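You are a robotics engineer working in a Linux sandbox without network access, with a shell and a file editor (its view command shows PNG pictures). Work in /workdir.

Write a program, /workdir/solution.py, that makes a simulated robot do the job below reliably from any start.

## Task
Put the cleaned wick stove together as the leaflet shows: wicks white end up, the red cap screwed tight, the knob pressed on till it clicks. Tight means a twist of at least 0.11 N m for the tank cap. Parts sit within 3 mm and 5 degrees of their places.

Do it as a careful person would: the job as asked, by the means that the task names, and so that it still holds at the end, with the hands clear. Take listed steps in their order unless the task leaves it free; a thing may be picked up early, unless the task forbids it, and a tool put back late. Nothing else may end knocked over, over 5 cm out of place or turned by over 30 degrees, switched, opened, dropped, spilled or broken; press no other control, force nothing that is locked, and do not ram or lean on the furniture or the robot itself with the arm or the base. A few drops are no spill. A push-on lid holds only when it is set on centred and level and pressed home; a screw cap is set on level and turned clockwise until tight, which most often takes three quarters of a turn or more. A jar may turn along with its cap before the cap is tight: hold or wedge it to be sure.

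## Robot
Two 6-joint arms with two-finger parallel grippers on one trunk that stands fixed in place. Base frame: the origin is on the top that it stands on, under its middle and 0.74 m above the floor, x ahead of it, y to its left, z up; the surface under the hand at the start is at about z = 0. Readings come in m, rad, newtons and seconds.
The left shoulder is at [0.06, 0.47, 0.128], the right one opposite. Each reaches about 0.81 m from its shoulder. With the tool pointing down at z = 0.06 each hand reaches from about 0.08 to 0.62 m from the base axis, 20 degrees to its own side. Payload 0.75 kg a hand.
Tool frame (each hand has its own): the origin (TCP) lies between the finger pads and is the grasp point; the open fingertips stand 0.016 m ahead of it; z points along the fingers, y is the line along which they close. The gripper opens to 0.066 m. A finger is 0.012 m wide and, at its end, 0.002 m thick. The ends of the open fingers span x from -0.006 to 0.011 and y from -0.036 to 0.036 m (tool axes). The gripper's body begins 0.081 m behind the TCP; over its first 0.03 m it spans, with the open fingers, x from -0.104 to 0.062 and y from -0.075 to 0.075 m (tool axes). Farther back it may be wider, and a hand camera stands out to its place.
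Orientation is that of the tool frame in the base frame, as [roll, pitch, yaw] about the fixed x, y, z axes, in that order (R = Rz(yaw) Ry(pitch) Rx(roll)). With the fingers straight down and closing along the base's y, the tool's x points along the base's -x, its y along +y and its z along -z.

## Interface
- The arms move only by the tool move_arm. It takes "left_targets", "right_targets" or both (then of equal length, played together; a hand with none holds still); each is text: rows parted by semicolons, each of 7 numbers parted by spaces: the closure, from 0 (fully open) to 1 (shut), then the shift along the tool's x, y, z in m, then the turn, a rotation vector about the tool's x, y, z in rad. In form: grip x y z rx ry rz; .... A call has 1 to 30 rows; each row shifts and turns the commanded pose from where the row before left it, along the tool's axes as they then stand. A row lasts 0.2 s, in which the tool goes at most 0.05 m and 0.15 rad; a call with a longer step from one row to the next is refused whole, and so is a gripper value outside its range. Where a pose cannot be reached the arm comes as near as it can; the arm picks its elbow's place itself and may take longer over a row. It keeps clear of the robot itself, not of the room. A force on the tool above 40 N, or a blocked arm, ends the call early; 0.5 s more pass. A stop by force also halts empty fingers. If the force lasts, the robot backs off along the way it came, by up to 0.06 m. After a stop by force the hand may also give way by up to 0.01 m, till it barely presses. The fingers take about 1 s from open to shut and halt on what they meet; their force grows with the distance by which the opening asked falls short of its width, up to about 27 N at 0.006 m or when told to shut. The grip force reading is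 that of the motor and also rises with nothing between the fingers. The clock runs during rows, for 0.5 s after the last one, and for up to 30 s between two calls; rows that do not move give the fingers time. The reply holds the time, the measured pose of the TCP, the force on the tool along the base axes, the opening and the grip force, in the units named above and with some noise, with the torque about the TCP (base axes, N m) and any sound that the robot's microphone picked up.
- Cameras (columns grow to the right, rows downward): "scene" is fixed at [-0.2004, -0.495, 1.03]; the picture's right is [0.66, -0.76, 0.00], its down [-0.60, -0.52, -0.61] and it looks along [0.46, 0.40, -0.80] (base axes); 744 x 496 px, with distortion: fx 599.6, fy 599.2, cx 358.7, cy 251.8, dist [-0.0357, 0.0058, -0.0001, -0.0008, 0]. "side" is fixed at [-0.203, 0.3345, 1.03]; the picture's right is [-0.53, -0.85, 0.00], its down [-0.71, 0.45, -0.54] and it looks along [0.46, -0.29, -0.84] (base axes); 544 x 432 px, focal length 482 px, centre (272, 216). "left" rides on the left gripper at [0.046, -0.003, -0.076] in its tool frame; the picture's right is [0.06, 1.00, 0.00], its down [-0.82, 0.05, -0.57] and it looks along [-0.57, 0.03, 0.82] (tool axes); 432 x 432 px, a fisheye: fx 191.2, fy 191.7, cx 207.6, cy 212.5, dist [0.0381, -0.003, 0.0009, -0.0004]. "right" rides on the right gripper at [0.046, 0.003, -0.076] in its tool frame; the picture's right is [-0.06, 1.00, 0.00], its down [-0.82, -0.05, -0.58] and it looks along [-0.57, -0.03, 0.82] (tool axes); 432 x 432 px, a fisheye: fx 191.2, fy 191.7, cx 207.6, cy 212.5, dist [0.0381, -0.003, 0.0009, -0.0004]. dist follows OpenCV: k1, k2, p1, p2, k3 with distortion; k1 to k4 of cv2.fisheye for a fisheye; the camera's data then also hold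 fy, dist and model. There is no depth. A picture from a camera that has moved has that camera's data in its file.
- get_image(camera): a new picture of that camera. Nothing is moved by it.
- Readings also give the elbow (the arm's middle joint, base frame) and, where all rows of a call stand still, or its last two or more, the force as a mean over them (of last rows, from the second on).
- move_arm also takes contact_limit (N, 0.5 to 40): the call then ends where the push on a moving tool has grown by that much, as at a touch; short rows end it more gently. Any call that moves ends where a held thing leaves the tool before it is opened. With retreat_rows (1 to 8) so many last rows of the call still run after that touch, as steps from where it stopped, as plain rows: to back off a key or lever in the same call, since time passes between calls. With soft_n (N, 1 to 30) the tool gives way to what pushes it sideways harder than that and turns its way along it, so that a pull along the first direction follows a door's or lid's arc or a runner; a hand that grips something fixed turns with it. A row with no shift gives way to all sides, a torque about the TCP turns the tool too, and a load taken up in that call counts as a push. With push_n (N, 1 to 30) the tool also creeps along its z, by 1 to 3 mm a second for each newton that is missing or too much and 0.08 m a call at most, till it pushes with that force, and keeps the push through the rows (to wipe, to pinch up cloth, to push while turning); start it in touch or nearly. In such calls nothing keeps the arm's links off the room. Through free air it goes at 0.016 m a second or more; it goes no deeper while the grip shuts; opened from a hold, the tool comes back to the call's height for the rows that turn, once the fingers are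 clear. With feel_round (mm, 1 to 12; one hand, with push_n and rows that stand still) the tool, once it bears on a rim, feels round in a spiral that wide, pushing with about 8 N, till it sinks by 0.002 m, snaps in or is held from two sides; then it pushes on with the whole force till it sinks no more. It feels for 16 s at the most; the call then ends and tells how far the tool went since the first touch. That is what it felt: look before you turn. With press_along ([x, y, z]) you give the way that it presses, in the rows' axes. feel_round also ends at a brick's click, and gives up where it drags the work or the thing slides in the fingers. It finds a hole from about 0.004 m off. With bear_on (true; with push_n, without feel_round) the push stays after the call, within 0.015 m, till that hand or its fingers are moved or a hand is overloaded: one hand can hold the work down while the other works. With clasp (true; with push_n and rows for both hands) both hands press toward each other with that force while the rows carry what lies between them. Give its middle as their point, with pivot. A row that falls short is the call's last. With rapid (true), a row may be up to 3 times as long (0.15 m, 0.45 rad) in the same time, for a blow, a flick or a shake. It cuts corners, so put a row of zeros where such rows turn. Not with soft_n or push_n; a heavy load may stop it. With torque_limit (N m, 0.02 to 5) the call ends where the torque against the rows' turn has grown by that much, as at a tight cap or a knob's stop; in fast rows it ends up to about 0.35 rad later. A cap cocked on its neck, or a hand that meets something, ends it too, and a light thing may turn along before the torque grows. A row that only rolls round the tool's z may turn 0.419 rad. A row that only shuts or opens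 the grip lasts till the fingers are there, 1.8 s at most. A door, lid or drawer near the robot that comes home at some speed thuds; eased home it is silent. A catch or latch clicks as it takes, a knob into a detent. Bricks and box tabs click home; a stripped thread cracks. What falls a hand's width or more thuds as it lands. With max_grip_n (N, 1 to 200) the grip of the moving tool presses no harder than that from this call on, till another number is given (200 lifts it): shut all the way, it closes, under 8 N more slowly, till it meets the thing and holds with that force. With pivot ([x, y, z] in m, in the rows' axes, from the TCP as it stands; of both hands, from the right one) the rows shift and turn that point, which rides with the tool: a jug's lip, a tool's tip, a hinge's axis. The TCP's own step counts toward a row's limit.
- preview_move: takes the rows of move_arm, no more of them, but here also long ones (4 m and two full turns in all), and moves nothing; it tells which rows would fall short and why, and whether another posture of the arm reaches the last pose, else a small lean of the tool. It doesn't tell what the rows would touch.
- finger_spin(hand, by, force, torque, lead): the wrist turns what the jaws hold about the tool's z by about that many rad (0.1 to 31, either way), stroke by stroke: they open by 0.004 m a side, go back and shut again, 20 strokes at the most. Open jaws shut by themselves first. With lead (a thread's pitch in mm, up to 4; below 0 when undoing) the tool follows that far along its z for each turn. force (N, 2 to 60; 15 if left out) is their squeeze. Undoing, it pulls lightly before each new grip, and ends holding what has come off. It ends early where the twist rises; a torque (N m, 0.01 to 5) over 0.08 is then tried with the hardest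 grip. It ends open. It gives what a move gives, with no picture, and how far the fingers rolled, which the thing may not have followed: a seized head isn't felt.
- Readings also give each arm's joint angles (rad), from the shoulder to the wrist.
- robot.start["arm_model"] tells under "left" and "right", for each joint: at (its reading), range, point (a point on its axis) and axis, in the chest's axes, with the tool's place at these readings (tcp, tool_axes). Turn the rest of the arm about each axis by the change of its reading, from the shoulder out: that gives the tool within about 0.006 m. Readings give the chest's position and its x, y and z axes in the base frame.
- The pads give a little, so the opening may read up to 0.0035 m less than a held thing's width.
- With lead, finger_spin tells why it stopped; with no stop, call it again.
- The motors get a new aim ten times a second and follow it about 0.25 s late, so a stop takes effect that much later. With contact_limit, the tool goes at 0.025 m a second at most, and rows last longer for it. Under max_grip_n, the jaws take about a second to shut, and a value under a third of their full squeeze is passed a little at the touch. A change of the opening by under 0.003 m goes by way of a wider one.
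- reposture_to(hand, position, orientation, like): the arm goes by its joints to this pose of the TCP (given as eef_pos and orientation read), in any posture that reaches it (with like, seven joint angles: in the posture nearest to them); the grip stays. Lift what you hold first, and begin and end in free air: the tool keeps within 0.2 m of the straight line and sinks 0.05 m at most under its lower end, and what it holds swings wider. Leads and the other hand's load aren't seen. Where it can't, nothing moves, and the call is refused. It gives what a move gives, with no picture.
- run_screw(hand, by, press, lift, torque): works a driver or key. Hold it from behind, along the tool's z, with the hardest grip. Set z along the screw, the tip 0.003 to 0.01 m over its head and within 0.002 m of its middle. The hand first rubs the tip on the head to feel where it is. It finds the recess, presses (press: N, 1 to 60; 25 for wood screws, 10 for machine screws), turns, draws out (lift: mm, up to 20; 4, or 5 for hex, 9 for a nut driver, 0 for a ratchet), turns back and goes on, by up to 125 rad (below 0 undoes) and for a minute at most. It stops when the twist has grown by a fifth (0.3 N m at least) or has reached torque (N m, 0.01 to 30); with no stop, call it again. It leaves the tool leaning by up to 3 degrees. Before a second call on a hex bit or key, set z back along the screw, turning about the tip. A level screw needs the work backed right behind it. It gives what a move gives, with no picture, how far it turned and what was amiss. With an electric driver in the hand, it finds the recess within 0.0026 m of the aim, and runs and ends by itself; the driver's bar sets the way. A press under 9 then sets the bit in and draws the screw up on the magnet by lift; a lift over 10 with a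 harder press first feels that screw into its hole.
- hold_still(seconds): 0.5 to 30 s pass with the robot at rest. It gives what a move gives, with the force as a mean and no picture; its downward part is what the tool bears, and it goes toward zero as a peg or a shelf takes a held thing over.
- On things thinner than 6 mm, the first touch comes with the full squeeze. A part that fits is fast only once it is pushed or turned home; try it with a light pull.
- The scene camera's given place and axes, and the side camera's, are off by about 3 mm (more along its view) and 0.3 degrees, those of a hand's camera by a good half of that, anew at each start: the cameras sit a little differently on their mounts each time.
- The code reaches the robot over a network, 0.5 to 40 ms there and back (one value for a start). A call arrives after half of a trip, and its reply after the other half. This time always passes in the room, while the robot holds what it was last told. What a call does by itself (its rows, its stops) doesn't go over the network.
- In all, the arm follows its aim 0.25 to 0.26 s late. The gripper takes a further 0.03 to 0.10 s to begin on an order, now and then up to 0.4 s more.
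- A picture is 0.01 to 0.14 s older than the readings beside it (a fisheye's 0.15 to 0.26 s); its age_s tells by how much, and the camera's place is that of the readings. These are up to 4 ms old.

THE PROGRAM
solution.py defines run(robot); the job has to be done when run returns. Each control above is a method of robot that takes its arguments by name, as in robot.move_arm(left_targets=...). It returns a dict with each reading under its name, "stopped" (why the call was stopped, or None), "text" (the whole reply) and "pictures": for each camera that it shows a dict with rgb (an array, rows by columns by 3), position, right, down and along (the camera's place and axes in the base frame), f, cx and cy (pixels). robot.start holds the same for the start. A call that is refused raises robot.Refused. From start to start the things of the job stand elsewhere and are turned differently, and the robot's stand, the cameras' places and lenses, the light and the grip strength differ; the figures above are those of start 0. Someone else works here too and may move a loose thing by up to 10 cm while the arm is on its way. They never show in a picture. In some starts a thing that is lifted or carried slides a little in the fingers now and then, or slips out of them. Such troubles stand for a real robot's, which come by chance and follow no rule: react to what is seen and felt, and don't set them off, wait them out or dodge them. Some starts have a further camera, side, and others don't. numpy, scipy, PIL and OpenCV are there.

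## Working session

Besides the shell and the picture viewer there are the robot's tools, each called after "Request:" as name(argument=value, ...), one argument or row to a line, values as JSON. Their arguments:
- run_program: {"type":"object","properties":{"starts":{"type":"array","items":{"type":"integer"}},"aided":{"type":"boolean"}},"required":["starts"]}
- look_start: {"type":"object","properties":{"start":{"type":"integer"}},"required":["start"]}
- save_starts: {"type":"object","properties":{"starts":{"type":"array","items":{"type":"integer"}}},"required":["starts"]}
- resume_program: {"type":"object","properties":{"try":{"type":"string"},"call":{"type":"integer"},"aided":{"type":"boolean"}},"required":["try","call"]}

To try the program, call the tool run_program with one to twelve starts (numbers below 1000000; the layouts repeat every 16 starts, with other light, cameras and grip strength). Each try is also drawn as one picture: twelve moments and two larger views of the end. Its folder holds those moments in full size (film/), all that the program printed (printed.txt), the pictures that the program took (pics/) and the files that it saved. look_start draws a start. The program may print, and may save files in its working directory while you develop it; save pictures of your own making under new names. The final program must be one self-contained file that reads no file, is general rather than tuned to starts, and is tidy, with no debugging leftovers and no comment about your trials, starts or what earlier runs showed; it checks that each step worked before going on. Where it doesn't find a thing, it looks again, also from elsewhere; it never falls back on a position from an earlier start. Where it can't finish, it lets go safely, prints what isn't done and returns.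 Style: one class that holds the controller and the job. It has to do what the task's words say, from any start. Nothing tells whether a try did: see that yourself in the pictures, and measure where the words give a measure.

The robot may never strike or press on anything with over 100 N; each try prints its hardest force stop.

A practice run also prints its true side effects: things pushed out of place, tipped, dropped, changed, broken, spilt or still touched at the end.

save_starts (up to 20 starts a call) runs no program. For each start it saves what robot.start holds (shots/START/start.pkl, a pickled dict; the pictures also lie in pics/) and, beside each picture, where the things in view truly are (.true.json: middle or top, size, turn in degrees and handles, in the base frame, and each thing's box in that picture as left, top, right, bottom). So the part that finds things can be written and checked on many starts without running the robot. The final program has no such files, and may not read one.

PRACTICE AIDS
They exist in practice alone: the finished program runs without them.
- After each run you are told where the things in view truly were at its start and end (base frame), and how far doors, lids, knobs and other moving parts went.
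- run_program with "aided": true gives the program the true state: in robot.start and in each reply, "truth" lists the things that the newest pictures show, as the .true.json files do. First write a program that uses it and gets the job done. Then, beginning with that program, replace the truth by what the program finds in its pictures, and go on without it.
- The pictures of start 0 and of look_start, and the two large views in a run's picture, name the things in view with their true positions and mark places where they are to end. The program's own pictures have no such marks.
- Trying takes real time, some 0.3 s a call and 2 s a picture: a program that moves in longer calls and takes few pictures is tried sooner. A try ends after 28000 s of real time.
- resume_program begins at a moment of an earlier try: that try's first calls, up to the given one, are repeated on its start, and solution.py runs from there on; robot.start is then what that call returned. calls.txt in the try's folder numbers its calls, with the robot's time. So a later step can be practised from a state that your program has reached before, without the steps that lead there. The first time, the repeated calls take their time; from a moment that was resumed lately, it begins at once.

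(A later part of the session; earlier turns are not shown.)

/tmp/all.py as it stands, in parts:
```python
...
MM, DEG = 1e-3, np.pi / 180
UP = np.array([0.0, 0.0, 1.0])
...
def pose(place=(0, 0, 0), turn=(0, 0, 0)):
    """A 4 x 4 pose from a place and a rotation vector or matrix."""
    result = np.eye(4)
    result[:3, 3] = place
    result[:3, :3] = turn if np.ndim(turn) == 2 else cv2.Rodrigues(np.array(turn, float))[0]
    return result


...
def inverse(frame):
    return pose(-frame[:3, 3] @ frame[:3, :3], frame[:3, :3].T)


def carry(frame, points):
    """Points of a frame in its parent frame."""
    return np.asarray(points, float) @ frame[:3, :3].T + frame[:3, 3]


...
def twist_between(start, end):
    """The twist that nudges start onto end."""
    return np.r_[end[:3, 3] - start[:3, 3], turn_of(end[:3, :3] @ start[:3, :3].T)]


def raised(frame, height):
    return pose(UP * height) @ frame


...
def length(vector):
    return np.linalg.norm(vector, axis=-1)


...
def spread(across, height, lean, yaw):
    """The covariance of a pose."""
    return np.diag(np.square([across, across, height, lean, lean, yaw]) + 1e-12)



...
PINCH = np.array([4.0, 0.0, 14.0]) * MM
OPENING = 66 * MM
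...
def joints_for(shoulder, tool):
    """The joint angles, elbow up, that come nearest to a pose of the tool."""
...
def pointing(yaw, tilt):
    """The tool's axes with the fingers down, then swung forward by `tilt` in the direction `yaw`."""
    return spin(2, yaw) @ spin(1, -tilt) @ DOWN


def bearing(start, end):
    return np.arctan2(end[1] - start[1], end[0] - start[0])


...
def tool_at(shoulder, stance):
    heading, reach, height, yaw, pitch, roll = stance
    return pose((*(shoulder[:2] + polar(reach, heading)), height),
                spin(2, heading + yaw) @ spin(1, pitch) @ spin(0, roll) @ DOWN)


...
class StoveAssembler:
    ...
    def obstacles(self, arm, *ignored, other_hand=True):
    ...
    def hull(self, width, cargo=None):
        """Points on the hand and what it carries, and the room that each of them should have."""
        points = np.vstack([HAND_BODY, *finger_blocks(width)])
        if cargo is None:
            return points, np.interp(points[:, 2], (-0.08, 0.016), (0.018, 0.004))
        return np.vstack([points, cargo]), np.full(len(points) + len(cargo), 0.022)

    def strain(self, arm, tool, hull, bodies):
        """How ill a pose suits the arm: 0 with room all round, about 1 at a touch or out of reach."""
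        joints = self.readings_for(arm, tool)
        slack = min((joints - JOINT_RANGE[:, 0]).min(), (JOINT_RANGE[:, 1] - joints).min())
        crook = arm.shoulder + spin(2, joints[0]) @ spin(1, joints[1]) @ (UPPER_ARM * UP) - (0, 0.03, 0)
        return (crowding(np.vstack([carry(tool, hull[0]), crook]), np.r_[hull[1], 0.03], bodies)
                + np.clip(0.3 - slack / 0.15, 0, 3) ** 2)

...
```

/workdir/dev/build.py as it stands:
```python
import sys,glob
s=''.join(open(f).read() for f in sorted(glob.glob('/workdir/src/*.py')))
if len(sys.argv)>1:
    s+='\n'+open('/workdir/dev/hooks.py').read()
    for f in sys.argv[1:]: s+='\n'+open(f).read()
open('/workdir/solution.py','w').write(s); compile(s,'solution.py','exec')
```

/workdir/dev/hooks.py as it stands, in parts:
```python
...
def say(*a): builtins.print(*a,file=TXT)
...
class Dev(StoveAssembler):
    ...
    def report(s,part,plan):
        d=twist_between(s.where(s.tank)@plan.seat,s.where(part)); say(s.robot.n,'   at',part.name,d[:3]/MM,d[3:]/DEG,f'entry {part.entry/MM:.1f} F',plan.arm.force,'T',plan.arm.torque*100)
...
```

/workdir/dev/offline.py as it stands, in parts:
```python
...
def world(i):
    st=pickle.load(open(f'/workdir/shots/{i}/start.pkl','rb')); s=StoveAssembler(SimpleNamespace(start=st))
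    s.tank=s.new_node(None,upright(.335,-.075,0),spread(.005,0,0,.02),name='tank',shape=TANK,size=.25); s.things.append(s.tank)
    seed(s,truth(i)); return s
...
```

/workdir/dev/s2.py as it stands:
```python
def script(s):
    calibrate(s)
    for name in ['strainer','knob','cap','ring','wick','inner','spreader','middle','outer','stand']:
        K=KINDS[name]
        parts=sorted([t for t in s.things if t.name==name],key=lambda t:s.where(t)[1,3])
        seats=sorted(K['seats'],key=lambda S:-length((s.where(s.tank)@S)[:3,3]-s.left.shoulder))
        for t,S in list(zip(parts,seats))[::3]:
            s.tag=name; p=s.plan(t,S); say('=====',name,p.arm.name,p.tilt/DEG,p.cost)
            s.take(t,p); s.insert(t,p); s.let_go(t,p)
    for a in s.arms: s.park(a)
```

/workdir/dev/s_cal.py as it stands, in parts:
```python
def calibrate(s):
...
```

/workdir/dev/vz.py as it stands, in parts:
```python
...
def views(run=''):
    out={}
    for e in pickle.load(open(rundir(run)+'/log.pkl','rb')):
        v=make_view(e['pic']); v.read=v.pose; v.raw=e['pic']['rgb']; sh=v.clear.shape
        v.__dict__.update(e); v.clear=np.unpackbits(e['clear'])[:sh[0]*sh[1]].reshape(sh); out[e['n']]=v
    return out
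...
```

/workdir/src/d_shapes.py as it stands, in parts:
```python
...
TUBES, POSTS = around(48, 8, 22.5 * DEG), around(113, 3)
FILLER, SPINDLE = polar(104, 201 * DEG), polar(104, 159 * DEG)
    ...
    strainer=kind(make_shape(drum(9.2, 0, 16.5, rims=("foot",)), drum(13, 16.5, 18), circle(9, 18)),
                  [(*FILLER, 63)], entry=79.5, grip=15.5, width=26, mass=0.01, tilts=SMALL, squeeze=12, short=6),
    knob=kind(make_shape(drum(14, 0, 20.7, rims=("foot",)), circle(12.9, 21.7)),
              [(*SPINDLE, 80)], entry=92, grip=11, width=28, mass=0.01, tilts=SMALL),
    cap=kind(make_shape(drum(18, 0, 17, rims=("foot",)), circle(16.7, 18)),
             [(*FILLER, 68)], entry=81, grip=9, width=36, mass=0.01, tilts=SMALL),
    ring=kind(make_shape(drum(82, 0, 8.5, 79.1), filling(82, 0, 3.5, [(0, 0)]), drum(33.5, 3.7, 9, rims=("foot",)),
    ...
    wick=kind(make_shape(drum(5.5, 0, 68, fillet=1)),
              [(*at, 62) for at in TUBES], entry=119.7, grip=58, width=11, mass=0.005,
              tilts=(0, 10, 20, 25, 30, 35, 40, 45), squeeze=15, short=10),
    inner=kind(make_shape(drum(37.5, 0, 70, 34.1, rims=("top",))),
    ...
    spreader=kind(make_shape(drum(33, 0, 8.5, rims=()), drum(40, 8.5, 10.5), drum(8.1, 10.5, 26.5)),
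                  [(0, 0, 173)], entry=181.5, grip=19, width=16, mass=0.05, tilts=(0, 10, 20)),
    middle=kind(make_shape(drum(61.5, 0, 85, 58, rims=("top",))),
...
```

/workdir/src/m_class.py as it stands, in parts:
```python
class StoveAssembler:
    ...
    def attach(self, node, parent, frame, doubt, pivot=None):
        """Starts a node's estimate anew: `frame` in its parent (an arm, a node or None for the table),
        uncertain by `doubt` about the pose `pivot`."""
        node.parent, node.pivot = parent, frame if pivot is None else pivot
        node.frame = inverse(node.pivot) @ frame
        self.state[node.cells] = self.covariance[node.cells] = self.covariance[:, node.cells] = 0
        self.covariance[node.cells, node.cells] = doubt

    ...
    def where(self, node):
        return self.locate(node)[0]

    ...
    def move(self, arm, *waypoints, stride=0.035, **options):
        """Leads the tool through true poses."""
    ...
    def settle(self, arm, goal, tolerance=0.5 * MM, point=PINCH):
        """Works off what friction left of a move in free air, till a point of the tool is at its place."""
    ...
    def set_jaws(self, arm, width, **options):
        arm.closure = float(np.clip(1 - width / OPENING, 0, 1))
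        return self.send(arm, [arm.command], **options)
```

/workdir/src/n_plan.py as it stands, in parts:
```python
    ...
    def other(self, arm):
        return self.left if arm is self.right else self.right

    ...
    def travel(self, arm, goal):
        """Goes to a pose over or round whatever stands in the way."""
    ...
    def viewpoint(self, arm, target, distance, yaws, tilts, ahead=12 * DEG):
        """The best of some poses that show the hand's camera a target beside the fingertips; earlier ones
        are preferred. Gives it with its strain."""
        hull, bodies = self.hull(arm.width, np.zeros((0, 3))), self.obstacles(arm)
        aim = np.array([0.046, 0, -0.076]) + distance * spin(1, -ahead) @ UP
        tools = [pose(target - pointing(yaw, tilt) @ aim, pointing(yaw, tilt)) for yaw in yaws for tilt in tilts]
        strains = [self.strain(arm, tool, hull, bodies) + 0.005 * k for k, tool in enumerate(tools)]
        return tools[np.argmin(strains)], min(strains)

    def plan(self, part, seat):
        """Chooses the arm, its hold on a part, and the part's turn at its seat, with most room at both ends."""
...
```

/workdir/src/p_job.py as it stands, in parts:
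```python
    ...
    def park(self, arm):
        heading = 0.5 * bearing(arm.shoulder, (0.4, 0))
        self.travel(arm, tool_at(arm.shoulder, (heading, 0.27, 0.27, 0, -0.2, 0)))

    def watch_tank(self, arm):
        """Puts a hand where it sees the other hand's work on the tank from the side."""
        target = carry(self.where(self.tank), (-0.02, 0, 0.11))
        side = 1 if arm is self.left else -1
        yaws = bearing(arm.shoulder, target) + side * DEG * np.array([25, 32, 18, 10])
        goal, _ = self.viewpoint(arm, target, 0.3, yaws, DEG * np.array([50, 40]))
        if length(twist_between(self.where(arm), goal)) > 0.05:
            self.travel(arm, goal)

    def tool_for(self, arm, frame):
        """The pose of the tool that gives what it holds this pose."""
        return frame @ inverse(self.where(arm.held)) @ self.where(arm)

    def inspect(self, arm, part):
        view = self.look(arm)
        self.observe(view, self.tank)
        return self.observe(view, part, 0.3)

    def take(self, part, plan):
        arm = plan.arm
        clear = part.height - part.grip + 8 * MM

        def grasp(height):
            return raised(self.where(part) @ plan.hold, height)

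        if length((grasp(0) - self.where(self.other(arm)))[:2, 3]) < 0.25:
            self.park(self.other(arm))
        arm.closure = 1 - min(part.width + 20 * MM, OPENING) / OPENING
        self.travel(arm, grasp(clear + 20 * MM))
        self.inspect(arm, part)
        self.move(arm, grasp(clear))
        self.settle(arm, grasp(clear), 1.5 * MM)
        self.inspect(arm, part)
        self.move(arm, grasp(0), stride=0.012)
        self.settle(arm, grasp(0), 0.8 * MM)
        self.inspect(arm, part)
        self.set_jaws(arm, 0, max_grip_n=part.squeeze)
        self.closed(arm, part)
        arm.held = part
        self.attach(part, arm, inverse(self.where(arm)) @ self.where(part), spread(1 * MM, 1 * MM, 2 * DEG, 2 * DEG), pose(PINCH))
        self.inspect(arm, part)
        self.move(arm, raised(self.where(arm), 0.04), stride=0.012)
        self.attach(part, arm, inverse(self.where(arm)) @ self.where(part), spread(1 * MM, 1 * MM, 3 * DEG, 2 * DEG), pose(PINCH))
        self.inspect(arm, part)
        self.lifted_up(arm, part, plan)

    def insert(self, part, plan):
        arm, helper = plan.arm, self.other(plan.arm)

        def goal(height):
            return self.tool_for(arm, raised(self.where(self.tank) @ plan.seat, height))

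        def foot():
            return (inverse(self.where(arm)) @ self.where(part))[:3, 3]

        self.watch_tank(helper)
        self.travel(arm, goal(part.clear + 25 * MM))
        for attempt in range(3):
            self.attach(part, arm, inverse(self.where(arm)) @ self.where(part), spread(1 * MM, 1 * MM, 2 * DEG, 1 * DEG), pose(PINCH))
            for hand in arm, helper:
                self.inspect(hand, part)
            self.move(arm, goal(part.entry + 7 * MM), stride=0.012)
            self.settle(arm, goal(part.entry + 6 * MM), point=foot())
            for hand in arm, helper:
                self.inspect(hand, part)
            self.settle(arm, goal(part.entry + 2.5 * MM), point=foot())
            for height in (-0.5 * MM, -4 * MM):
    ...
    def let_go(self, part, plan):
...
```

View /workdir/runs/011_start3/film.png

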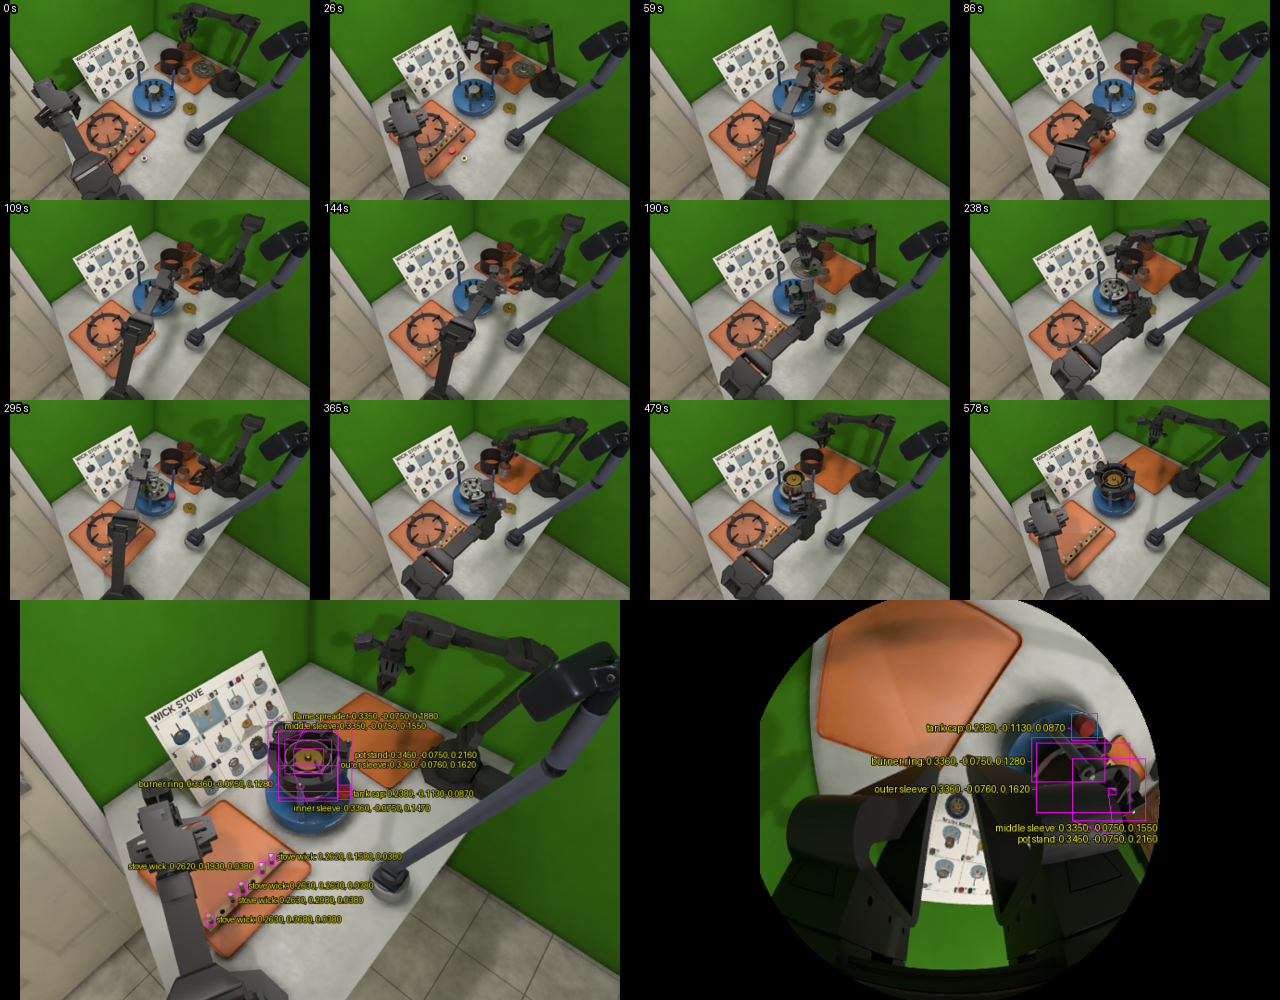

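```bash
cd /workdir
cat > dev/fits.py <<'E'
import sys,re,glob
# compact fit table:  fits.py run from to
f=sorted(glob.glob(f'/workdir/runs/*{sys.argv[1]}'))[-1]+'/say.txt'; a,b=map(int,sys.argv[2:4]); on=False
for l in open(f):
    m=re.match(r'(\d+) ',l)
    if m: on=a<=int(m[1])<=b
    if not on: continue
    if ' look ' in l: print('\n'+l.split()[0],l.split()[2][0],end=' ')
    elif ' fit ' in l:
        m=re.search(r'fit (\w+) s=0?(\S+) n=(\d+) sh=0?(\S+) chi=(\d+)',l); print(f'{m[1][:4]} {m[2]}/{m[3]}/x{m[5]}',end=' ')
    elif 'settle' in l: print('S'+l.split()[2]+l.split()[3][0],end=' ')
    elif 'travel' in l: print('T'+l.split()[-1],end=' ')
E
python3 dev/fits.py '' 20 560
```

```text
21 r tank .71/816/x1 T0.06 T0.06 
25 l tank .69/295/x0 stra .79/128/x1 S1T 
29 l tank .65/240/x0 stra .74/150/x0 S0T 
32 l tank .59/234/x0 stra .71/162/x0 
35 l tank .63/165/x1 stra .70/126/x0 
38 l tank .69/212/x1 stra .70/125/x0 T0.24 T1.95 
42 l tank .67/723/x2 stra .57/125/x0 
44 r tank .70/498/x2 stra .39/22/x1 S7T 
54 l tank .61/588/x1 stra .53/127/x0 
56 r tank .69/409/x0 stra .63/25/x4 S2T 
66 l tank .65/633/x0 stra .70/86/x1 
68 r tank .71/411/x0 stra .63/48/x1 T3.03 
71 l tank .75/31/x1 knob .61/75/x0 S0T 
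74 l tank .81/39/x0 knob .65/88/x0 S0T 
77 l tank .78/25/x0 knob .63/107/x2 
80 l knob .73/70/x1 
83 l knob .78/69/x0 T0.29 
86 l tank .71/491/x2 knob .71/72/x0 
88 r tank .68/657/x0 knob .62/16/x8 S1T 
92 l tank .68/428/x3 knob .71/71/x3 
94 r tank .67/615/x0 knob .79/15/x2 S2T 
104 l tank .71/493/x1 knob .59/82/x0 
106 r tank .67/630/x0 knob .70/42/x2 T0.39 
109 l tank .77/60/x2 cap .77/109/x0 S1T 
113 l tank .78/58/x1 cap .76/128/x1 S2T 
118 l tank .80/43/x0 cap .73/142/x0 
121 l cap .70/98/x0 
124 l cap .72/103/x0 T3.50 
127 l tank .70/633/x1 cap .77/102/x0 
129 r tank .68/453/x0 cap .80/32/x1 S4T 
136 l tank .69/491/x1 cap .73/101/x1 
138 r tank .66/434/x0 cap .71/25/x0 S1T 
147 l tank .69/597/x0 cap .72/118/x12 
149 r tank .67/434/x2 cap .74/46/x1 T8.90 
152 r ring .66/487/x0 S1T 
156 r ring .61/489/x1 S0T 
159 r ring .51/523/x2 
162 r ring .60/443/x2 
165 r ring .57/398/x17 T0.04 T2.54 
170 r tank .88/33/x1 ring .63/398/x2 
172 l tank .59/463/x2 ring .51/364/x6 S3T 
178 r tank .89/57/x1 ring .58/399/x1 
180 l tank .61/341/x1 ring .58/350/x1 S1T 
189 l tank .60/492/x1 ring .65/287/x1 
191 r tank .70/409/x1 ring .69/305/x9 T0.08 T0.34 
195 r tank .75/50/x4 wick .70/34/x0 S0T 
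198 r tank .76/45/x1 wick .72/41/x0 S0T 
201 r tank .72/43/x1 wick .76/50/x0 
204 r tank .75/44/x0 wick .69/22/x0 
207 r tank .75/52/x1 wick .76/52/x1 T15.29 T13.20 
211 r tank .63/345/x2 wick .78/52/x0 
213 l tank .62/499/x1 wick .64/25/x2 S3T 
219 r tank .62/307/x2 wick .64/52/x1 
221 l tank .61/494/x0 wick .66/23/x0 S3T 
232 l tank .62/489/x1 
234 r tank .58/354/x1 wick .55/19/x1 T0.06 
237 l tank .65/204/x1 wick .74/37/x0 S1T 
241 l tank .62/205/x1 wick .76/45/x0 S1T 
245 l tank .62/206/x1 wick .77/54/x0 
248 l tank .71/106/x0 wick .79/30/x0 
251 l tank .73/97/x1 wick .82/59/x0 T0.07 T0.09 
255 l tank .68/475/x0 wick .81/59/x0 
257 r tank .60/479/x1 wick .75/26/x2 S3T 
263 l tank .62/470/x0 wick .75/59/x0 
265 r tank .58/476/x0 wick .71/16/x1 S6T 
279 l tank .55/440/x0 wick .49/19/x2 
281 r tank .60/480/x0 T0.10 
284 l wick .79/35/x0 S1T 
288 l wick .80/43/x0 S3T 
294 l wick .72/53/x0 
297 l tank .60/28/x1 wick .78/28/x0 
300 l tank .76/48/x1 wick .81/51/x1 T0.12 
303 l tank .71/403/x1 wick .85/50/x0 
305 r tank .61/474/x0 wick .60/14/x2 S3T 
311 l tank .70/370/x0 wick .75/51/x1 
313 r tank .59/459/x0 wick .56/27/x0 S3T 
324 l tank .68/400/x1 wick .52/17/x1 
326 r tank .57/473/x0 T0.43 
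329 r tank .58/54/x4 inne .70/213/x1 S1T 
333 r tank .73/25/x1 inne .71/210/x2 S1T 
337 r inne .64/208/x1 
340 r tank .74/27/x3 inne .61/160/x0 
343 r tank .51/66/x0 inne .65/156/x0 T0.05 T0.25 
347 r tank .66/328/x1 inne .65/159/x0 
349 l tank .61/466/x1 inne .70/75/x1 S1T 
353 r tank .69/300/x1 inne .66/157/x1 
355 l tank .61/441/x0 inne .63/75/x1 S1T 
364 l tank .59/442/x0 inne .65/97/x1 
366 r tank .67/302/x0 inne .65/201/x1 T0.08 T0.10 
370 r tank .66/76/x1 spre .68/195/x2 S0T 
373 r tank .61/59/x2 spre .63/197/x2 S1T 
377 r tank .65/52/x2 spre .60/201/x4 
380 r tank .79/15/x0 spre .66/159/x1 
383 r tank .71/28/x0 spre .69/152/x3 T0.08 T0.09 
387 r tank .77/172/x1 spre .62/162/x1 
389 l tank .58/430/x1 spre .48/62/x10 S4T 
396 r tank .76/200/x1 spre .61/157/x1 
398 l tank .60/435/x1 spre .61/53/x3 S2T 
408 l tank .60/434/x1 spre .66/71/x1 
410 r tank .76/215/x1 spre .57/188/x3 T0.13 
413 r midd .70/210/x3 S0T 
416 r midd .66/209/x2 S2T 
421 r midd .62/207/x1 
424 r tank .82/13/x3 midd .61/163/x2 
427 r tank .52/44/x0 midd .57/167/x0 T0.38 
430 r tank .83/177/x1 midd .73/165/x1 
432 l tank .59/434/x0 midd .84/13/x0 S2T 
437 r tank .79/149/x1 midd .73/166/x1 
439 l tank .61/319/x0 midd .68/37/x1 S5T 
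452 l tank .61/302/x0 midd .73/71/x1 
454 r tank .75/214/x1 midd .73/203/x4 T0.12 
457 r oute .70/291/x2 S1T 
461 r oute .63/241/x1 S2T 
466 r oute .63/209/x1 
469 r oute .62/180/x0 
472 r oute .78/179/x0 T0.39 
475 r tank .65/166/x0 oute .64/184/x7 
477 l tank .67/300/x0 oute .68/21/x4 S4T 
484 r tank .68/146/x0 oute .69/140/x1 
486 l tank .66/299/x1 oute .65/96/x4 S8T 
502 l tank .67/299/x0 oute .79/88/x2 
504 r tank .70/211/x1 oute .64/170/x13 T0.37 
507 l stan .57/479/x2 S2T 
512 l stan .47/446/x2 S3T 
518 l stan .52/459/x1 
521 l stan .53/421/x0 
524 l stan .55/422/x0 T0.07 T0.12 
528 l tank .68/52/x1 stan .59/426/x0 
530 r tank .65/302/x1 stan .61/81/x1 S7T 
540 l tank .57/41/x1 stan .57/426/x2 
542 r tank .65/304/x0 stan .66/76/x2 S3T 
553 l tank .60/47/x1 stan .59/386/x0 
555 r tank .63/290/x0 stan .70/47/x2 T0.65 T0.20 
```

```bash
cd /workdir && python3 - <<'E'
p='src/d_shapes.py'; s=open(p).read()
s=s.replace("[(*FILLER, 63)], entry=79.5","[(*FILLER, 63.8)], entry=80").replace("[(*SPINDLE, 80)]","[(*SPINDLE, 79.5)]").replace("[(*FILLER, 68)], entry=81","[(*FILLER, 77.5)], entry=82")
s=s.replace("[(*at, 62) for at in TUBES]","[(*at, 80) for at in TUBES]").replace("111.5)]","112)]").replace("(0, 0, 173)], entry=181.5","(0, 0, 174)], entry=182").replace("squeeze=15, short=10","squeeze=15, short=4")
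open(p,'w').write(s)
E
cd dev && cat > t.py <<'E'
from offline import *
s=world(3)
cap=[t for t in s.things if t.name=='cap'][0]; knob=[t for t in s.things if t.name=='knob'][0]
for t in cap,knob: s.attach(t,s.tank,t.seats[0],spread(0,0,0,0))
B=s.obstacles(s.right,cap,other_hand=False); H=s.hull(.046)
print('    ',' '.join(f'{y:4d}' for y in range(-120,240,10)))
for tilt in -15,-10,-5,0,5,10,15:
    print(f'{tilt:4d}',' '.join('%4.1f'%min(9.9,s.strain(s.right,s.where(cap)@pose((0,0,.009),pointing(y*DEG,tilt*DEG))@pose(-PINCH),H,B)) for y in range(-120,240,10)))
E
python3 t.py
```

```text
     -120 -110 -100  -90  -80  -70  -60  -50  -40  -30  -20  -10    0   10   20   30   40   50   60   70   80   90  100  110  120  130  140  150  160  170  180  190  200  210  220  230
 -15  6.1  4.6  2.3  1.4  1.8  2.0  2.6  3.0  3.1  2.4  2.0  2.6  2.7  2.0  2.0  1.7  0.2  0.1  1.2  3.5  2.7  0.3  0.0  0.0  0.0  0.0  0.0  0.0  0.0  0.0  0.0  0.0  0.0  0.4  2.2  2.1
 -10  6.6  5.3  1.7  0.8  1.6  1.6  1.8  2.0  2.6  1.7  0.8  1.9  2.5  2.0  2.3  2.8  1.1  0.0  0.8  1.5  1.6  0.2  0.0  0.0  0.0  0.0  0.0  0.0  0.0  0.0  0.0  0.0  0.2  1.6  2.3  2.4
  -5  6.6  4.7  0.6  0.2  1.5  2.3  2.6  3.0  3.3  1.0  0.1  0.6  2.2  1.6  2.0  2.6  2.7  0.6  0.1  0.1  0.4  0.1  0.0  0.0  0.0  0.0  0.0  0.0  0.0  0.0  0.0  0.1  1.0  2.8  2.8  2.8
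   0  6.3  3.8  0.4  0.2  1.2  1.6  1.9  2.1  1.9  0.9  0.1  0.1  0.7  1.9  1.8  1.7  1.9  1.8  0.3  0.1  0.2  0.1  0.0  0.5  0.5  0.6  0.3  0.0  0.0  0.0  0.1  0.5  2.3  2.5  2.2  2.6
   5  5.2  3.6  0.7  0.2  1.0  1.1  1.0  1.2  1.3  0.8  0.0  0.0  0.1  0.6  2.3  2.6  2.4  1.8  1.6  0.5  0.2  0.1  0.1  1.2  1.6  2.0  0.9  0.0  0.0  0.2  0.6  1.8  1.7  1.9  2.0  3.1
  10  5.0  3.7  1.0  0.2  0.6  0.9  1.0  1.0  1.0  0.4  0.0  0.0  0.0  0.1  1.1  2.6  2.7  2.1  2.2  1.5  0.8  0.4  0.2  1.0  1.6  2.2  0.9  0.2  0.4  1.0  2.1  1.7  2.1  2.6  2.6  2.1
  15  5.0  3.9  1.3  0.1  0.2  0.2  0.2  0.2  0.2  0.2  0.0  0.0  0.0  0.0  0.2  1.8  2.3  2.0  2.3  2.5  2.2  1.2  1.1  1.0  1.7  2.2  1.2  1.3  1.0  2.2  2.6  2.0  2.3  2.5  1.4  1.6
```

```bash
cd /workdir && python3 - <<'E'
p='src/p_job.py'; s=open(p).read()
a=s.index('    def watch_tank'); b=s.index('    def tool_for')
s=s[:a]+'''    def stand_by(self, arm, part, spot):
        """Puts a hand where it sees a part's seat from the side, or parks it if that is near `spot`."""
        target = carry(self.where(self.tank), np.mean(part.seats, 0)[:3, 3] + part.entry * UP)
        side = 1 if arm is self.left else -1
        yaws = bearing(arm.shoulder, target) + side * DEG * np.array([25, 32, 18, 10, 0])
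        goal, _ = self.viewpoint(arm, target, 0.3, yaws, DEG * np.array([50, 40]))
        if min(length((carry(goal, -back * UP) - spot)[:2]) for back in (0, 0.15)) < 0.17:
            self.park(arm)
        elif length(twist_between(self.where(arm), goal)) > 0.05:
            self.travel(arm, goal)

'''+s[b:]
s=s.replace('''        heading = 0.5 * bearing(arm.shoulder, (0.4, 0))
        self.travel(arm, tool_at(arm.shoulder, (heading, 0.27, 0.27, 0, -0.2, 0)))''','''        goal = tool_at(arm.shoulder, (0.4 * bearing(arm.shoulder, (0.4, 0)), 0.27, 0.27, 0, -0.2, 0))
        if length(twist_between(self.where(arm), goal)) > 0.05:
            self.travel(arm, goal)''')
s=s.replace('''        if length((grasp(0) - self.where(self.other(arm)))[:2, 3]) < 0.25:
            self.park(self.other(arm))
''','''        self.stand_by(self.other(arm), part, grasp(0)[:3, 3])
''')
s=s.replace('''        self.watch_tank(helper)
        self.travel(arm, goal(part.clear + 25 * MM))
''','''        self.travel(arm, goal(part.clear + 25 * MM))
        self.stand_by(helper, part, goal(0)[:3, 3])
''')
open(p,'w').write(s)
p='src/n_plan.py'; s=open(p).read()
s=s.replace("hull, bodies = self.hull(arm.width, np.zeros((0, 3))), self.obstacles(arm)","hull, bodies = self.hull(OPENING, np.zeros((0, 3))), self.obstacles(arm, other_hand=False)")
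open(p,'w').write(s)
E
cat > dev/s3.py <<'E'
def script(s):
    calibrate(s)
    for name in ['knob','cap']:
        t=[t for t in s.things if t.name==name][0]; S=t.seats[0]
        s.tag=name; p=s.plan(t,S); say('=====',name,p.arm.name,p.tilt/DEG,p.cost)
        s.take(t,p); s.insert(t,p)
        if name=='knob':
            for k in (4,8,12):
                s.move(p.arm,s.tool_for(p.arm,raised(s.where(s.tank)@p.seat,-k*MM))); s.report(t,p)
            for k in (2,5,8,0):
                s.move(p.arm,s.tool_for(p.arm,raised(s.where(s.tank)@p.seat,k*MM))); s.report(t,p)
        s.let_go(t,p)
    cap=t; arm=s.right; p.arm=arm; s.tag='screw'
    s.stand_by(s.left,cap,s.where(cap)[:3,3])
    def hold(yaw,h=0): return pose(s.where(cap)[:3,3]+UP*(cap.grip+h),pointing(yaw*DEG,-8*DEG))@pose(-PINCH)
    arm.closure=1-.05/OPENING
    s.travel(arm,hold(180,.03)); s.inspect(arm,cap); s.move(arm,hold(180,.015))
    for k in range(7):
        s.move(arm,hold(180)); s.settle(arm,hold(180),.8*MM)
        s.attach(cap,s.tank,inverse(s.where(s.tank))@s.where(cap),spread(1*MM,2*MM,2*DEG,1*DEG))
        for h in s.arms: s.inspect(h,cap)
        s.report(cap,p)
        s.set_jaws(arm,0,max_grip_n=27)
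        o=[]
        for y in range(170,95,-10):
            s.move(arm,hold(y,-2*MM)); c=joints_for(arm.shoulder,arm.command)
            o.append(f'{arm.torque[2]*100:.0f}/{(c-arm.joints)[5]*1e3:.0f}')
        say(s.robot.n,'stroke',*o,arm.force)
        s.set_jaws(arm,.05)
        s.move(arm,*[hold(y) for y in (120,140,160)])
    s.move(arm,hold(160,.04))
    for h in s.arms: s.inspect(h,cap)
    s.report(cap,p)
E
python3 dev/build.py dev/s_cal.py dev/s3.py
```

```text
(no output)
```

Request:
run_program(
  starts=[3,0],
  aided=true,
)

```text
start 3: the program ran to its end; ended at 256 s after 246 calls; force stops 0; side effects: none; picture: runs/012_start3/film.png
truly, at the start (base frame, m): fuel strainer middle [0.135, 0.236, 0.009], turned -169.0 degrees; burner ring middle [0.246, -0.493, 0.024], turned -94.0 degrees; stove wick middle [0.263, 0.367, 0.038], turned -90.0 degrees; stove wick middle [0.263, 0.332, 0.038], turned -90.0 degrees; stove wick middle [0.263, 0.297, 0.038], turned -90.0 degrees; stove wick middle [0.263, 0.262, 0.038], turned -90.0 degrees; stove wick middle [0.263, 0.227, 0.038], turned -90.0 degrees; stove wick middle [0.263, 0.192, 0.038], turned -90.0 degrees; stove wick middle [0.263, 0.157, 0.038], turned -90.0 degrees; stove wick middle [0.263, 0.122, 0.038], turned -90.0 degrees; inner sleeve middle [0.305, -0.333, 0.039], turned -94.0 degrees; middle sleeve middle [0.431, -0.528, 0.047], turned -94.0 degrees; outer sleeve middle [0.431, -0.372, 0.054], turned -94.0 degrees; flame spreader middle [0.137, -0.161, 0.014], turned -46.0 degrees; pot stand middle [0.413, 0.245, 0.02], turned -90.0 degrees; tank cap middle [0.21, 0.245, 0.013], turned -90.0 degrees
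truly, at the end (base frame, m): fuel strainer middle [0.135, 0.236, 0.009], turned -169.0 degrees; burner ring middle [0.246, -0.493, 0.024], turned -94.0 degrees; stove wick middle [0.263, 0.367, 0.038], turned -90.0 degrees; stove wick middle [0.263, 0.332, 0.038], turned -90.0 degrees; stove wick middle [0.263, 0.297, 0.038], turned -90.0 degrees; stove wick middle [0.263, 0.262, 0.038], turned -90.0 degrees; stove wick middle [0.263, 0.227, 0.038], turned -90.0 degrees; stove wick middle [0.263, 0.192, 0.038], turned -90.0 degrees; stove wick middle [0.263, 0.157, 0.038], turned -90.0 degrees; stove wick middle [0.263, 0.122, 0.038], turned -90.0 degrees; inner sleeve middle [0.305, -0.333, 0.039], turned -94.0 degrees; middle sleeve middle [0.431, -0.528, 0.047], turned -94.0 degrees; outer sleeve middle [0.431, -0.372, 0.054], turned -94.0 degrees; flame spreader middle [0.137, -0.161, 0.014], turned -46.0 degrees; pot stand middle [0.413, 0.245, 0.02], turned -90.0 degrees; tank cap middle [0.237, -0.111, 0.083], turned 58.0 degrees

start 0: the program ran to its end; ended at 265 s after 255 calls; force stops 0; side effects: none; picture: runs/012_start0/film.png
truly, at the start (base frame, m): fuel strainer middle [0.12, -0.015, 0.009], turned 96.0 degrees; burner ring middle [0.271, -0.459, 0.024], turned -90.0 degrees; stove wick middle [0.258, 0.378, 0.038], turned -94.0 degrees; stove wick middle [0.255, 0.344, 0.038], turned -94.0 degrees; stove wick middle [0.253, 0.309, 0.038], turned -94.0 degrees; stove wick middle [0.251, 0.274, 0.038], turned -94.0 degrees; stove wick middle [0.248, 0.239, 0.038], turned -94.0 degrees; stove wick middle [0.246, 0.204, 0.038], turned -94.0 degrees; stove wick middle [0.244, 0.169, 0.038], turned -94.0 degrees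; stove wick middle [0.242, 0.134, 0.038], turned -94.0 degrees; inner sleeve middle [0.319, -0.295, 0.039], turned -90.0 degrees; middle sleeve middle [0.458, -0.481, 0.047], turned -90.0 degrees; outer sleeve middle [0.447, -0.325, 0.054], turned -90.0 degrees; flame spreader middle [0.083, -0.135, 0.014], turned -34.0 degrees; pot stand middle [0.399, 0.246, 0.02], turned -94.0 degrees; tank cap middle [0.197, 0.26, 0.013], turned -94.0 degrees
truly, at the end (base frame, m): fuel strainer middle [0.12, -0.015, 0.009], turned 96.0 degrees; burner ring middle [0.271, -0.459, 0.024], turned -90.0 degrees; stove wick middle [0.258, 0.378, 0.038], turned -94.0 degrees; stove wick middle [0.255, 0.344, 0.038], turned -94.0 degrees; stove wick middle [0.253, 0.309, 0.038], turned -94.0 degrees; stove wick middle [0.251, 0.274, 0.038], turned -94.0 degrees; stove wick middle [0.248, 0.239, 0.038], turned -94.0 degrees; stove wick middle [0.246, 0.204, 0.038], turned -94.0 degrees; stove wick middle [0.244, 0.169, 0.038], turned -94.0 degrees; stove wick middle [0.242, 0.134, 0.038], turned -94.0 degrees; inner sleeve middle [0.319, -0.295, 0.039], turned -90.0 degrees; middle sleeve middle [0.458, -0.481, 0.047], turned -90.0 degrees; outer sleeve middle [0.447, -0.325, 0.054], turned -90.0 degrees; flame spreader middle [0.083, -0.135, 0.014], turned -34.0 degrees; pot stand middle [0.399, 0.246, 0.02], turned -94.0 degrees; tank cap middle [0.238, -0.112, 0.083], turned 58.0 degrees
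```

```bash
cd /workdir; grep -hE "=====|closed|inhand|   at |>>|REFUSED|stroke" runs/012_start*/say.txt | cut -c1-200
```

```text
===== knob left 0.0 0.28784937215364903
36    closed w=26.5
41    inhand w=26.5 [-1.5 -0.0 0.2] [0.4 1.4 -0.0]
55    at knob [-0.3 0.6 10.5] [0.6 0.1 0.0] entry 12.5 F [1.6 -3.3 1.8] T [9.0 3.0 3.0]
56    at knob [-0.2 -0.3 9.3] [0.5 0.1 0.0] entry 12.5 F [-2.1 3.5 -1.1] T [13.0 6.0 0.0]
57    at knob [-0.3 -0.5 3.0] [-0.1 0.3 0.1] entry 12.5 F [3.6 -8.6 0.4] T [13.0 4.0 2.0]
58   >> move_arm None heard: snap
58    at knob [-0.4 0.1 -0.5] [-0.1 0.0 0.1] entry 12.5 F [1.6 -3.3 -0.7] T [-3.0 32.0 1.0]
59    at knob [-0.4 -0.0 -0.7] [-0.2 -0.1 0.1] entry 12.5 F [-0.6 2.4 7.8] T [11.0 24.0 1.0]
60    at knob [-0.4 -0.3 -0.8] [-0.5 -0.1 0.0] entry 12.5 F [-0.7 2.4 14.5] T [35.0 17.0 -1.0]
61    at knob [-0.3 -0.5 -0.9] [-0.8 -0.2 0.0] entry 12.5 F [-1.9 4.0 18.0] T [36.0 16.0 0.0]
62    at knob [-0.2 -0.1 -0.9] [0.3 0.2 0.1] entry 12.5 F [-3.7 7.0 -5.5] T [-25.0 -3.0 4.0]
63   >> move_arm None heard: pop
63    at knob [0.7 0.7 5.3] [0.4 0.2 -0.0] entry 12.5 F [1.3 -0.4 -2.4] T [-12.0 -4.0 -4.0]
64    at knob [0.4 0.5 8.1] [0.1 0.0 0.0] entry 12.5 F [0.5 -2.0 -1.4] T [-5.0 -1.0 2.0]
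65    at knob [0.3 0.8 1.1] [0.1 -0.1 0.1] entry 12.5 F [0.7 0.2 0.8] T [18.0 6.0 -3.0]
71    at knob [0.5 0.1 0.6] [0.0 0.1 0.0] entry 12.5 F [-2.2 3.9 -1.7] T [-11.0 -1.0 -3.0]
===== cap left 20.0 0.30773423174499037
84    closed w=34.3
89    inhand w=34.3 [1.3 0.1 0.6] [0.8 1.3 -0.2]
114    at cap [0.1 -0.2 5.4] [0.2 -0.2 0.1] entry 4.5 F [-0.4 0.8 0.9] T [14.0 3.0 1.0]
115    at cap [0.5 -1.6 4.9] [-0.1 -0.3 0.1] entry 4.5 F [-0.2 -0.5 1.2] T [10.0 5.0 2.0]
116    at cap [0.4 -1.2 0.7] [-0.5 -0.1 0.2] entry 4.5 F [1.9 -6.9 3.1] T [29.0 16.0 5.0]
117    at cap [0.3 -1.3 0.6] [-0.6 -0.1 0.1] entry 4.5 F [-1.2 4.1 4.3] T [-2.0 7.0 2.0]
123    at cap [0.0 -0.3 0.6] [0.4 0.6 0.0] entry 4.5 F [0.5 -1.0 -1.4] T [-14.0 -6.0 -1.0]
125   >> move_arm stopped in row 4 (right hand): the arm was blocked (upper arm on something outside); the commanded pose is now the measured one the right upper arm leant on something, up to 61 N
126   >> hold_still None the right upper arm leant on something, up to 8 N
128   >> move_arm stopped in row 3 (right hand): the arm was blocked (upper arm on something outside); the commanded pose is now the measured one the right upper arm leant on something, up to 45 N
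129   >> move_arm stopped in row 3 (right hand): the arm was blocked (upper arm on something outside); the commanded pose is now the measured one the right upper arm leant on something, up to 47 N
130   >> reposture_to None the right upper arm leant on something, up to 28 N
135    at cap [0.1 -0.0 0.7] [0.1 -0.0 0.0] entry 4.5 F [-2.1 -2.4 0.7] T [2.0 1.0 2.0]
144 stroke 3/-3 7/7 5/6 5/5 7/11 7/5 3/10 7/7 [-2.7 -5.2 2.1]
151    at cap [0.1 0.2 0.1] [0.1 -0.2 -0.0] entry 4.5 F [1.6 4.9 -0.9] T [-11.0 2.0 0.0]
160 stroke 4/9 4/14 3/2 4/6 4/7 4/8 5/8 7/7 [-2.4 -6.8 3.6]
167    at cap [0.1 0.1 -0.4] [0.1 -0.2 -0.0] entry 4.5 F [1.4 5.0 -0.5] T [-9.0 -1.0 -1.0]
176 stroke 1/1 8/7 4/8 11/6 4/5 5/2 2/4 5/3 [-3.8 -7.1 2.3]
186    at cap [0.1 -0.0 -0.9] [0.1 -0.1 -0.0] entry 4.5 F [0.7 1.7 0.5] T [-1.0 -4.0 -2.0]
195 stroke 0/2 6/5 6/1 4/3 6/0 6/5 8/3 9/7 [-2.6 -4.8 1.8]
204    at cap [0.1 -0.0 -1.6] [0.1 -0.1 -0.0] entry 4.5 F [0.1 -0.3 0.5] T [6.0 -3.0 -3.0]
213 stroke 6/6 6/8 5/10 6/12 5/6 1/11 4/8 7/9 [-1.4 -1.5 -0.6]
221    at cap [0.1 -0.1 -2.1] [-0.0 -0.1 -0.0] entry 4.5 F [2.3 4.3 -0.3] T [-3.0 4.0 -3.0]
230 stroke 1/7 4/9 3/9 8/6 8/7 8/7 7/6 1/5 [-4.0 -8.6 4.6]
239    at cap [0.1 -0.0 -2.6] [0.2 -0.2 -0.0] entry 4.5 F [1.0 0.5 -1.5] T [8.0 -6.0 1.0]
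248 stroke -1/10 7/12 4/7 3/3 1/9 5/6 4/13 5/10 [-3.0 -7.2 4.2]
255    at cap [-0.0 0.0 -2.7] [0.3 -0.0 -0.0] entry 4.5 F [0.2 0.1 -2.8] T [9.0 -8.0 4.0]
===== knob left 0.0 0.2939932355235776
34    closed w=26.5
39    inhand w=26.5 [-1.5 0.0 -0.5] [0.2 1.1 0.1]
55    at knob [-0.0 -1.1 12.4] [0.3 0.2 -0.2] entry 12.5 F [-3.2 6.0 -1.6] T [-4.0 -2.0 5.0]
56    at knob [0.4 -0.3 8.7] [0.7 0.3 -0.1] entry 12.5 F [-1.4 0.5 0.2] T [-13.0 -2.0 -1.0]
57    at knob [0.3 -0.4 2.9] [-0.1 -0.1 -0.0] entry 12.5 F [3.5 -8.3 0.7] T [8.0 5.0 -6.0]
58   >> move_arm None heard: snap
58    at knob [0.1 -0.3 -0.3] [-0.2 0.0 -0.0] entry 12.5 F [-0.3 -0.9 6.7] T [22.0 8.0 -3.0]
59    at knob [0.1 -0.3 -0.4] [-0.2 0.0 -0.0] entry 12.5 F [-1.0 1.1 8.7] T [18.0 16.0 0.0]
60    at knob [0.3 -0.5 -0.5] [-0.4 -0.1 -0.1] entry 12.5 F [0.0 1.5 15.4] T [29.0 19.0 0.0]
61    at knob [0.3 -0.7 -0.5] [-0.6 -0.2 -0.0] entry 12.5 F [-0.4 2.9 16.1] T [28.0 19.0 0.0]
62    at knob [0.4 -0.5 -0.4] [-0.1 -0.0 -0.0] entry 12.5 F [-1.3 3.8 -5.1] T [-25.0 -7.0 -2.0]
63    at knob [1.0 2.1 0.4] [0.6 -0.0 -0.0] entry 12.5 F [0.3 2.0 -9.4] T [-19.0 9.0 -7.0]
64   >> move_arm None heard: pop
64    at knob [1.0 2.0 5.8] [0.6 0.1 0.1] entry 12.5 F [-0.2 1.8 -2.9] T [-11.0 -4.0 0.0]
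65    at knob [1.1 2.1 4.6] [0.1 -0.1 0.1] entry 12.5 F [2.0 -1.4 3.5] T [26.0 6.0 3.0]
71    at knob [0.6 1.6 1.3] [-0.3 0.2 0.0] entry 12.5 F [-2.2 6.4 -1.3] T [-9.0 -10.0 1.0]
===== cap left 20.0 0.3147264409440671
82    closed w=34.2
87    inhand w=34.2 [-0.3 -0.0 -0.6] [0.2 0.8 -0.0]
108    at cap [0.1 0.4 4.3] [0.5 0.0 -0.1] entry 4.5 F [0.5 -0.8 1.1] T [17.0 5.0 4.0]
109    at cap [-0.2 0.7 0.7] [1.0 0.3 0.2] entry 4.5 F [-3.3 13.7 -0.9] T [-31.0 11.0 -5.0]
110    at cap [-0.1 0.3 0.7] [-0.1 0.0 -0.1] entry 4.5 F [2.7 -7.3 2.0] T [28.0 7.0 0.0]
111    at cap [-0.0 0.3 0.6] [-0.2 -0.1 -0.1] entry 4.5 F [-3.8 13.5 2.1] T [1.0 4.0 -2.0]
117    at cap [-0.1 0.3 0.7] [-0.5 -1.4 0.0] entry 4.5 F [-0.2 -1.0 -2.1] T [-9.0 -6.0 -2.0]
119   >> move_arm stopped in row 5 (right hand): the arm was blocked (upper arm on something outside); the commanded pose is now the measured one the right upper arm leant on something, up to 28 N
122   >> move_arm stopped in row 3 (right hand): the arm was blocked (upper arm on something outside); the commanded pose is now the measured one the right upper arm leant on something, up to 39 N
123   >> move_arm stopped in row 3 (right hand): the arm was blocked (upper arm on something outside); the commanded pose is now the measured one the right upper arm leant on something, up to 37 N
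130    at cap [-0.1 0.5 0.2] [0.3 0.1 0.0] entry 4.5 F [1.9 5.3 0.1] T [-12.0 0.0 0.0]
139 stroke -1/6 5/8 2/-1 5/8 3/-2 5/7 2/8 6/4 [-3.5 -8.2 3.5]
146    at cap [-0.1 0.2 -0.1] [0.2 0.3 0.0] entry 4.5 F [2.2 3.9 0.2] T [-10.0 1.0 2.0]
155 stroke 1/2 7/7 5/9 7/3 4/6 1/5 8/7 4/2 [-2.2 -4.9 0.6]
164    at cap [-0.1 0.1 -0.6] [0.0 0.4 0.0] entry 4.5 F [1.9 3.9 -1.3] T [8.0 -2.0 1.0]
173 stroke 2/4 8/7 -3/5 1/9 1/8 6/6 5/6 4/-0 [-2.8 -6.3 3.5]
181    at cap [-0.1 -0.1 -1.1] [0.2 0.3 0.0] entry 4.5 F [-1.7 -3.2 -1.3] T [3.0 -1.0 -1.0]
190 stroke 2/8 4/9 5/8 6/1 5/2 2/2 2/6 1/4 [-2.8 -7.1 3.6]
198    at cap [-0.1 0.1 -1.6] [0.2 0.3 0.0] entry 4.5 F [-1.6 -2.9 -0.5] T [7.0 -5.0 1.0]
207 stroke 0/5 4/15 1/3 2/10 8/2 6/12 4/3 5/7 [-3.5 -7.7 6.1]
214    at cap [-0.1 0.3 -2.4] [0.3 0.4 0.0] entry 4.5 F [2.0 4.7 -0.1] T [-8.0 0.0 1.0]
223 stroke 1/11 4/11 5/13 2/7 2/8 2/7 0/5 6/5 [-4.3 -8.7 2.7]
230    at cap [-0.1 0.1 -2.8] [0.2 0.2 0.0] entry 4.5 F [2.1 4.1 -0.1] T [-9.0 0.0 1.0]
239 stroke -1/2 6/7 2/8 2/9 3/12 7/10 2/10 5/13 [-4.3 -7.3 4.1]
246    at cap [-0.1 0.1 -2.8] [0.3 0.4 0.0] entry 4.5 F [-0.5 0.1 -2.4] T [9.0 -10.0 3.0]
```

```bash
cd /workdir && ls runs/012_start0/film; sed -n 122,132p runs/012_start0/calls.txt; cd dev; cat > t.py <<'E'
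from vz import *
for r in '012_start0','012_start3':
  V=views(r)
  for n,v in V.items():
    if 116<n<150 and v.name=='right': print(n,v.q,v.tool[:3,3])
E
python3 t.py; grep -E "^12[3-9] |^13[01] " ../runs/012_start0/say.txt | cut -c1-120
```

```text
00_0s.png
01_23s.png
02_42s.png
03_64s.png
04_80s.png
05_96s.png
06_121s.png
07_143s.png
08_168s.png
09_197s.png
10_231s.png
11_265s.png
122 133.0 s hold_still
123 133.0 s get_image
124 135.1 s move_arm
125 136.5 s move_arm
126 137.5 s hold_still
127 137.6 s get_image
128 138.8 s move_arm
129 139.8 s move_arm
130 142.8 s reposture_to
131 143.6 s reposture_to
132 144.6 s hold_still
123 [ 2.1  -0.46  2.31 -0.91  1.38  1.82] [ 0.09 -0.21  0.21]
127 [ 2.   -0.55  2.36 -0.86  1.18  1.56] [ 0.09 -0.2   0.21]
135 [ 1.18  0.17  1.79 -0.14  1.14 -1.87] [ 0.23 -0.11  0.1 ]
117 [ 2.07 -0.46  2.32 -0.88  1.37  1.76] [ 0.09 -0.21  0.21]
121 [ 1.9  -0.56  2.38 -0.78  1.08  1.36] [ 0.1 -0.2  0.2]
130 [ 1.17  0.16  1.8  -0.11  1.14 -1.92] [ 0.23 -0.11  0.1 ]
146 [ 1.17  0.17  1.79 -0.11  1.13 -1.92] [ 0.23 -0.11  0.1 ]
123 look right cap t=133.0
123    at cap [0.0 -0.3 0.6] [0.4 0.6 0.0] entry 4.5 F [0.5 -1.0 -1.4] T [-14.0 -6.0 -1.0]
124 travel left [135.7 34.3 209.2] cost 0.04
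125   >> move_arm stopped in row 4 (right hand): the arm was blocked (upper arm on something outside); the commanded pos
125 travel right [231.3 -111.1 130.5] cost 26.56
126   >> hold_still None the right upper arm leant on something, up to 8 N
127 look right screw t=137.5
128   >> move_arm stopped in row 3 (right hand): the arm was blocked (upper arm on something outside); the commanded pos
129   >> move_arm stopped in row 3 (right hand): the arm was blocked (upper arm on something outside); the commanded pos
130   >> reposture_to None the right upper arm leant on something, up to 28 N
131    settle 2 True [177.1 70.8 -92.8] [-0.5 -0.3 -0.5]
```

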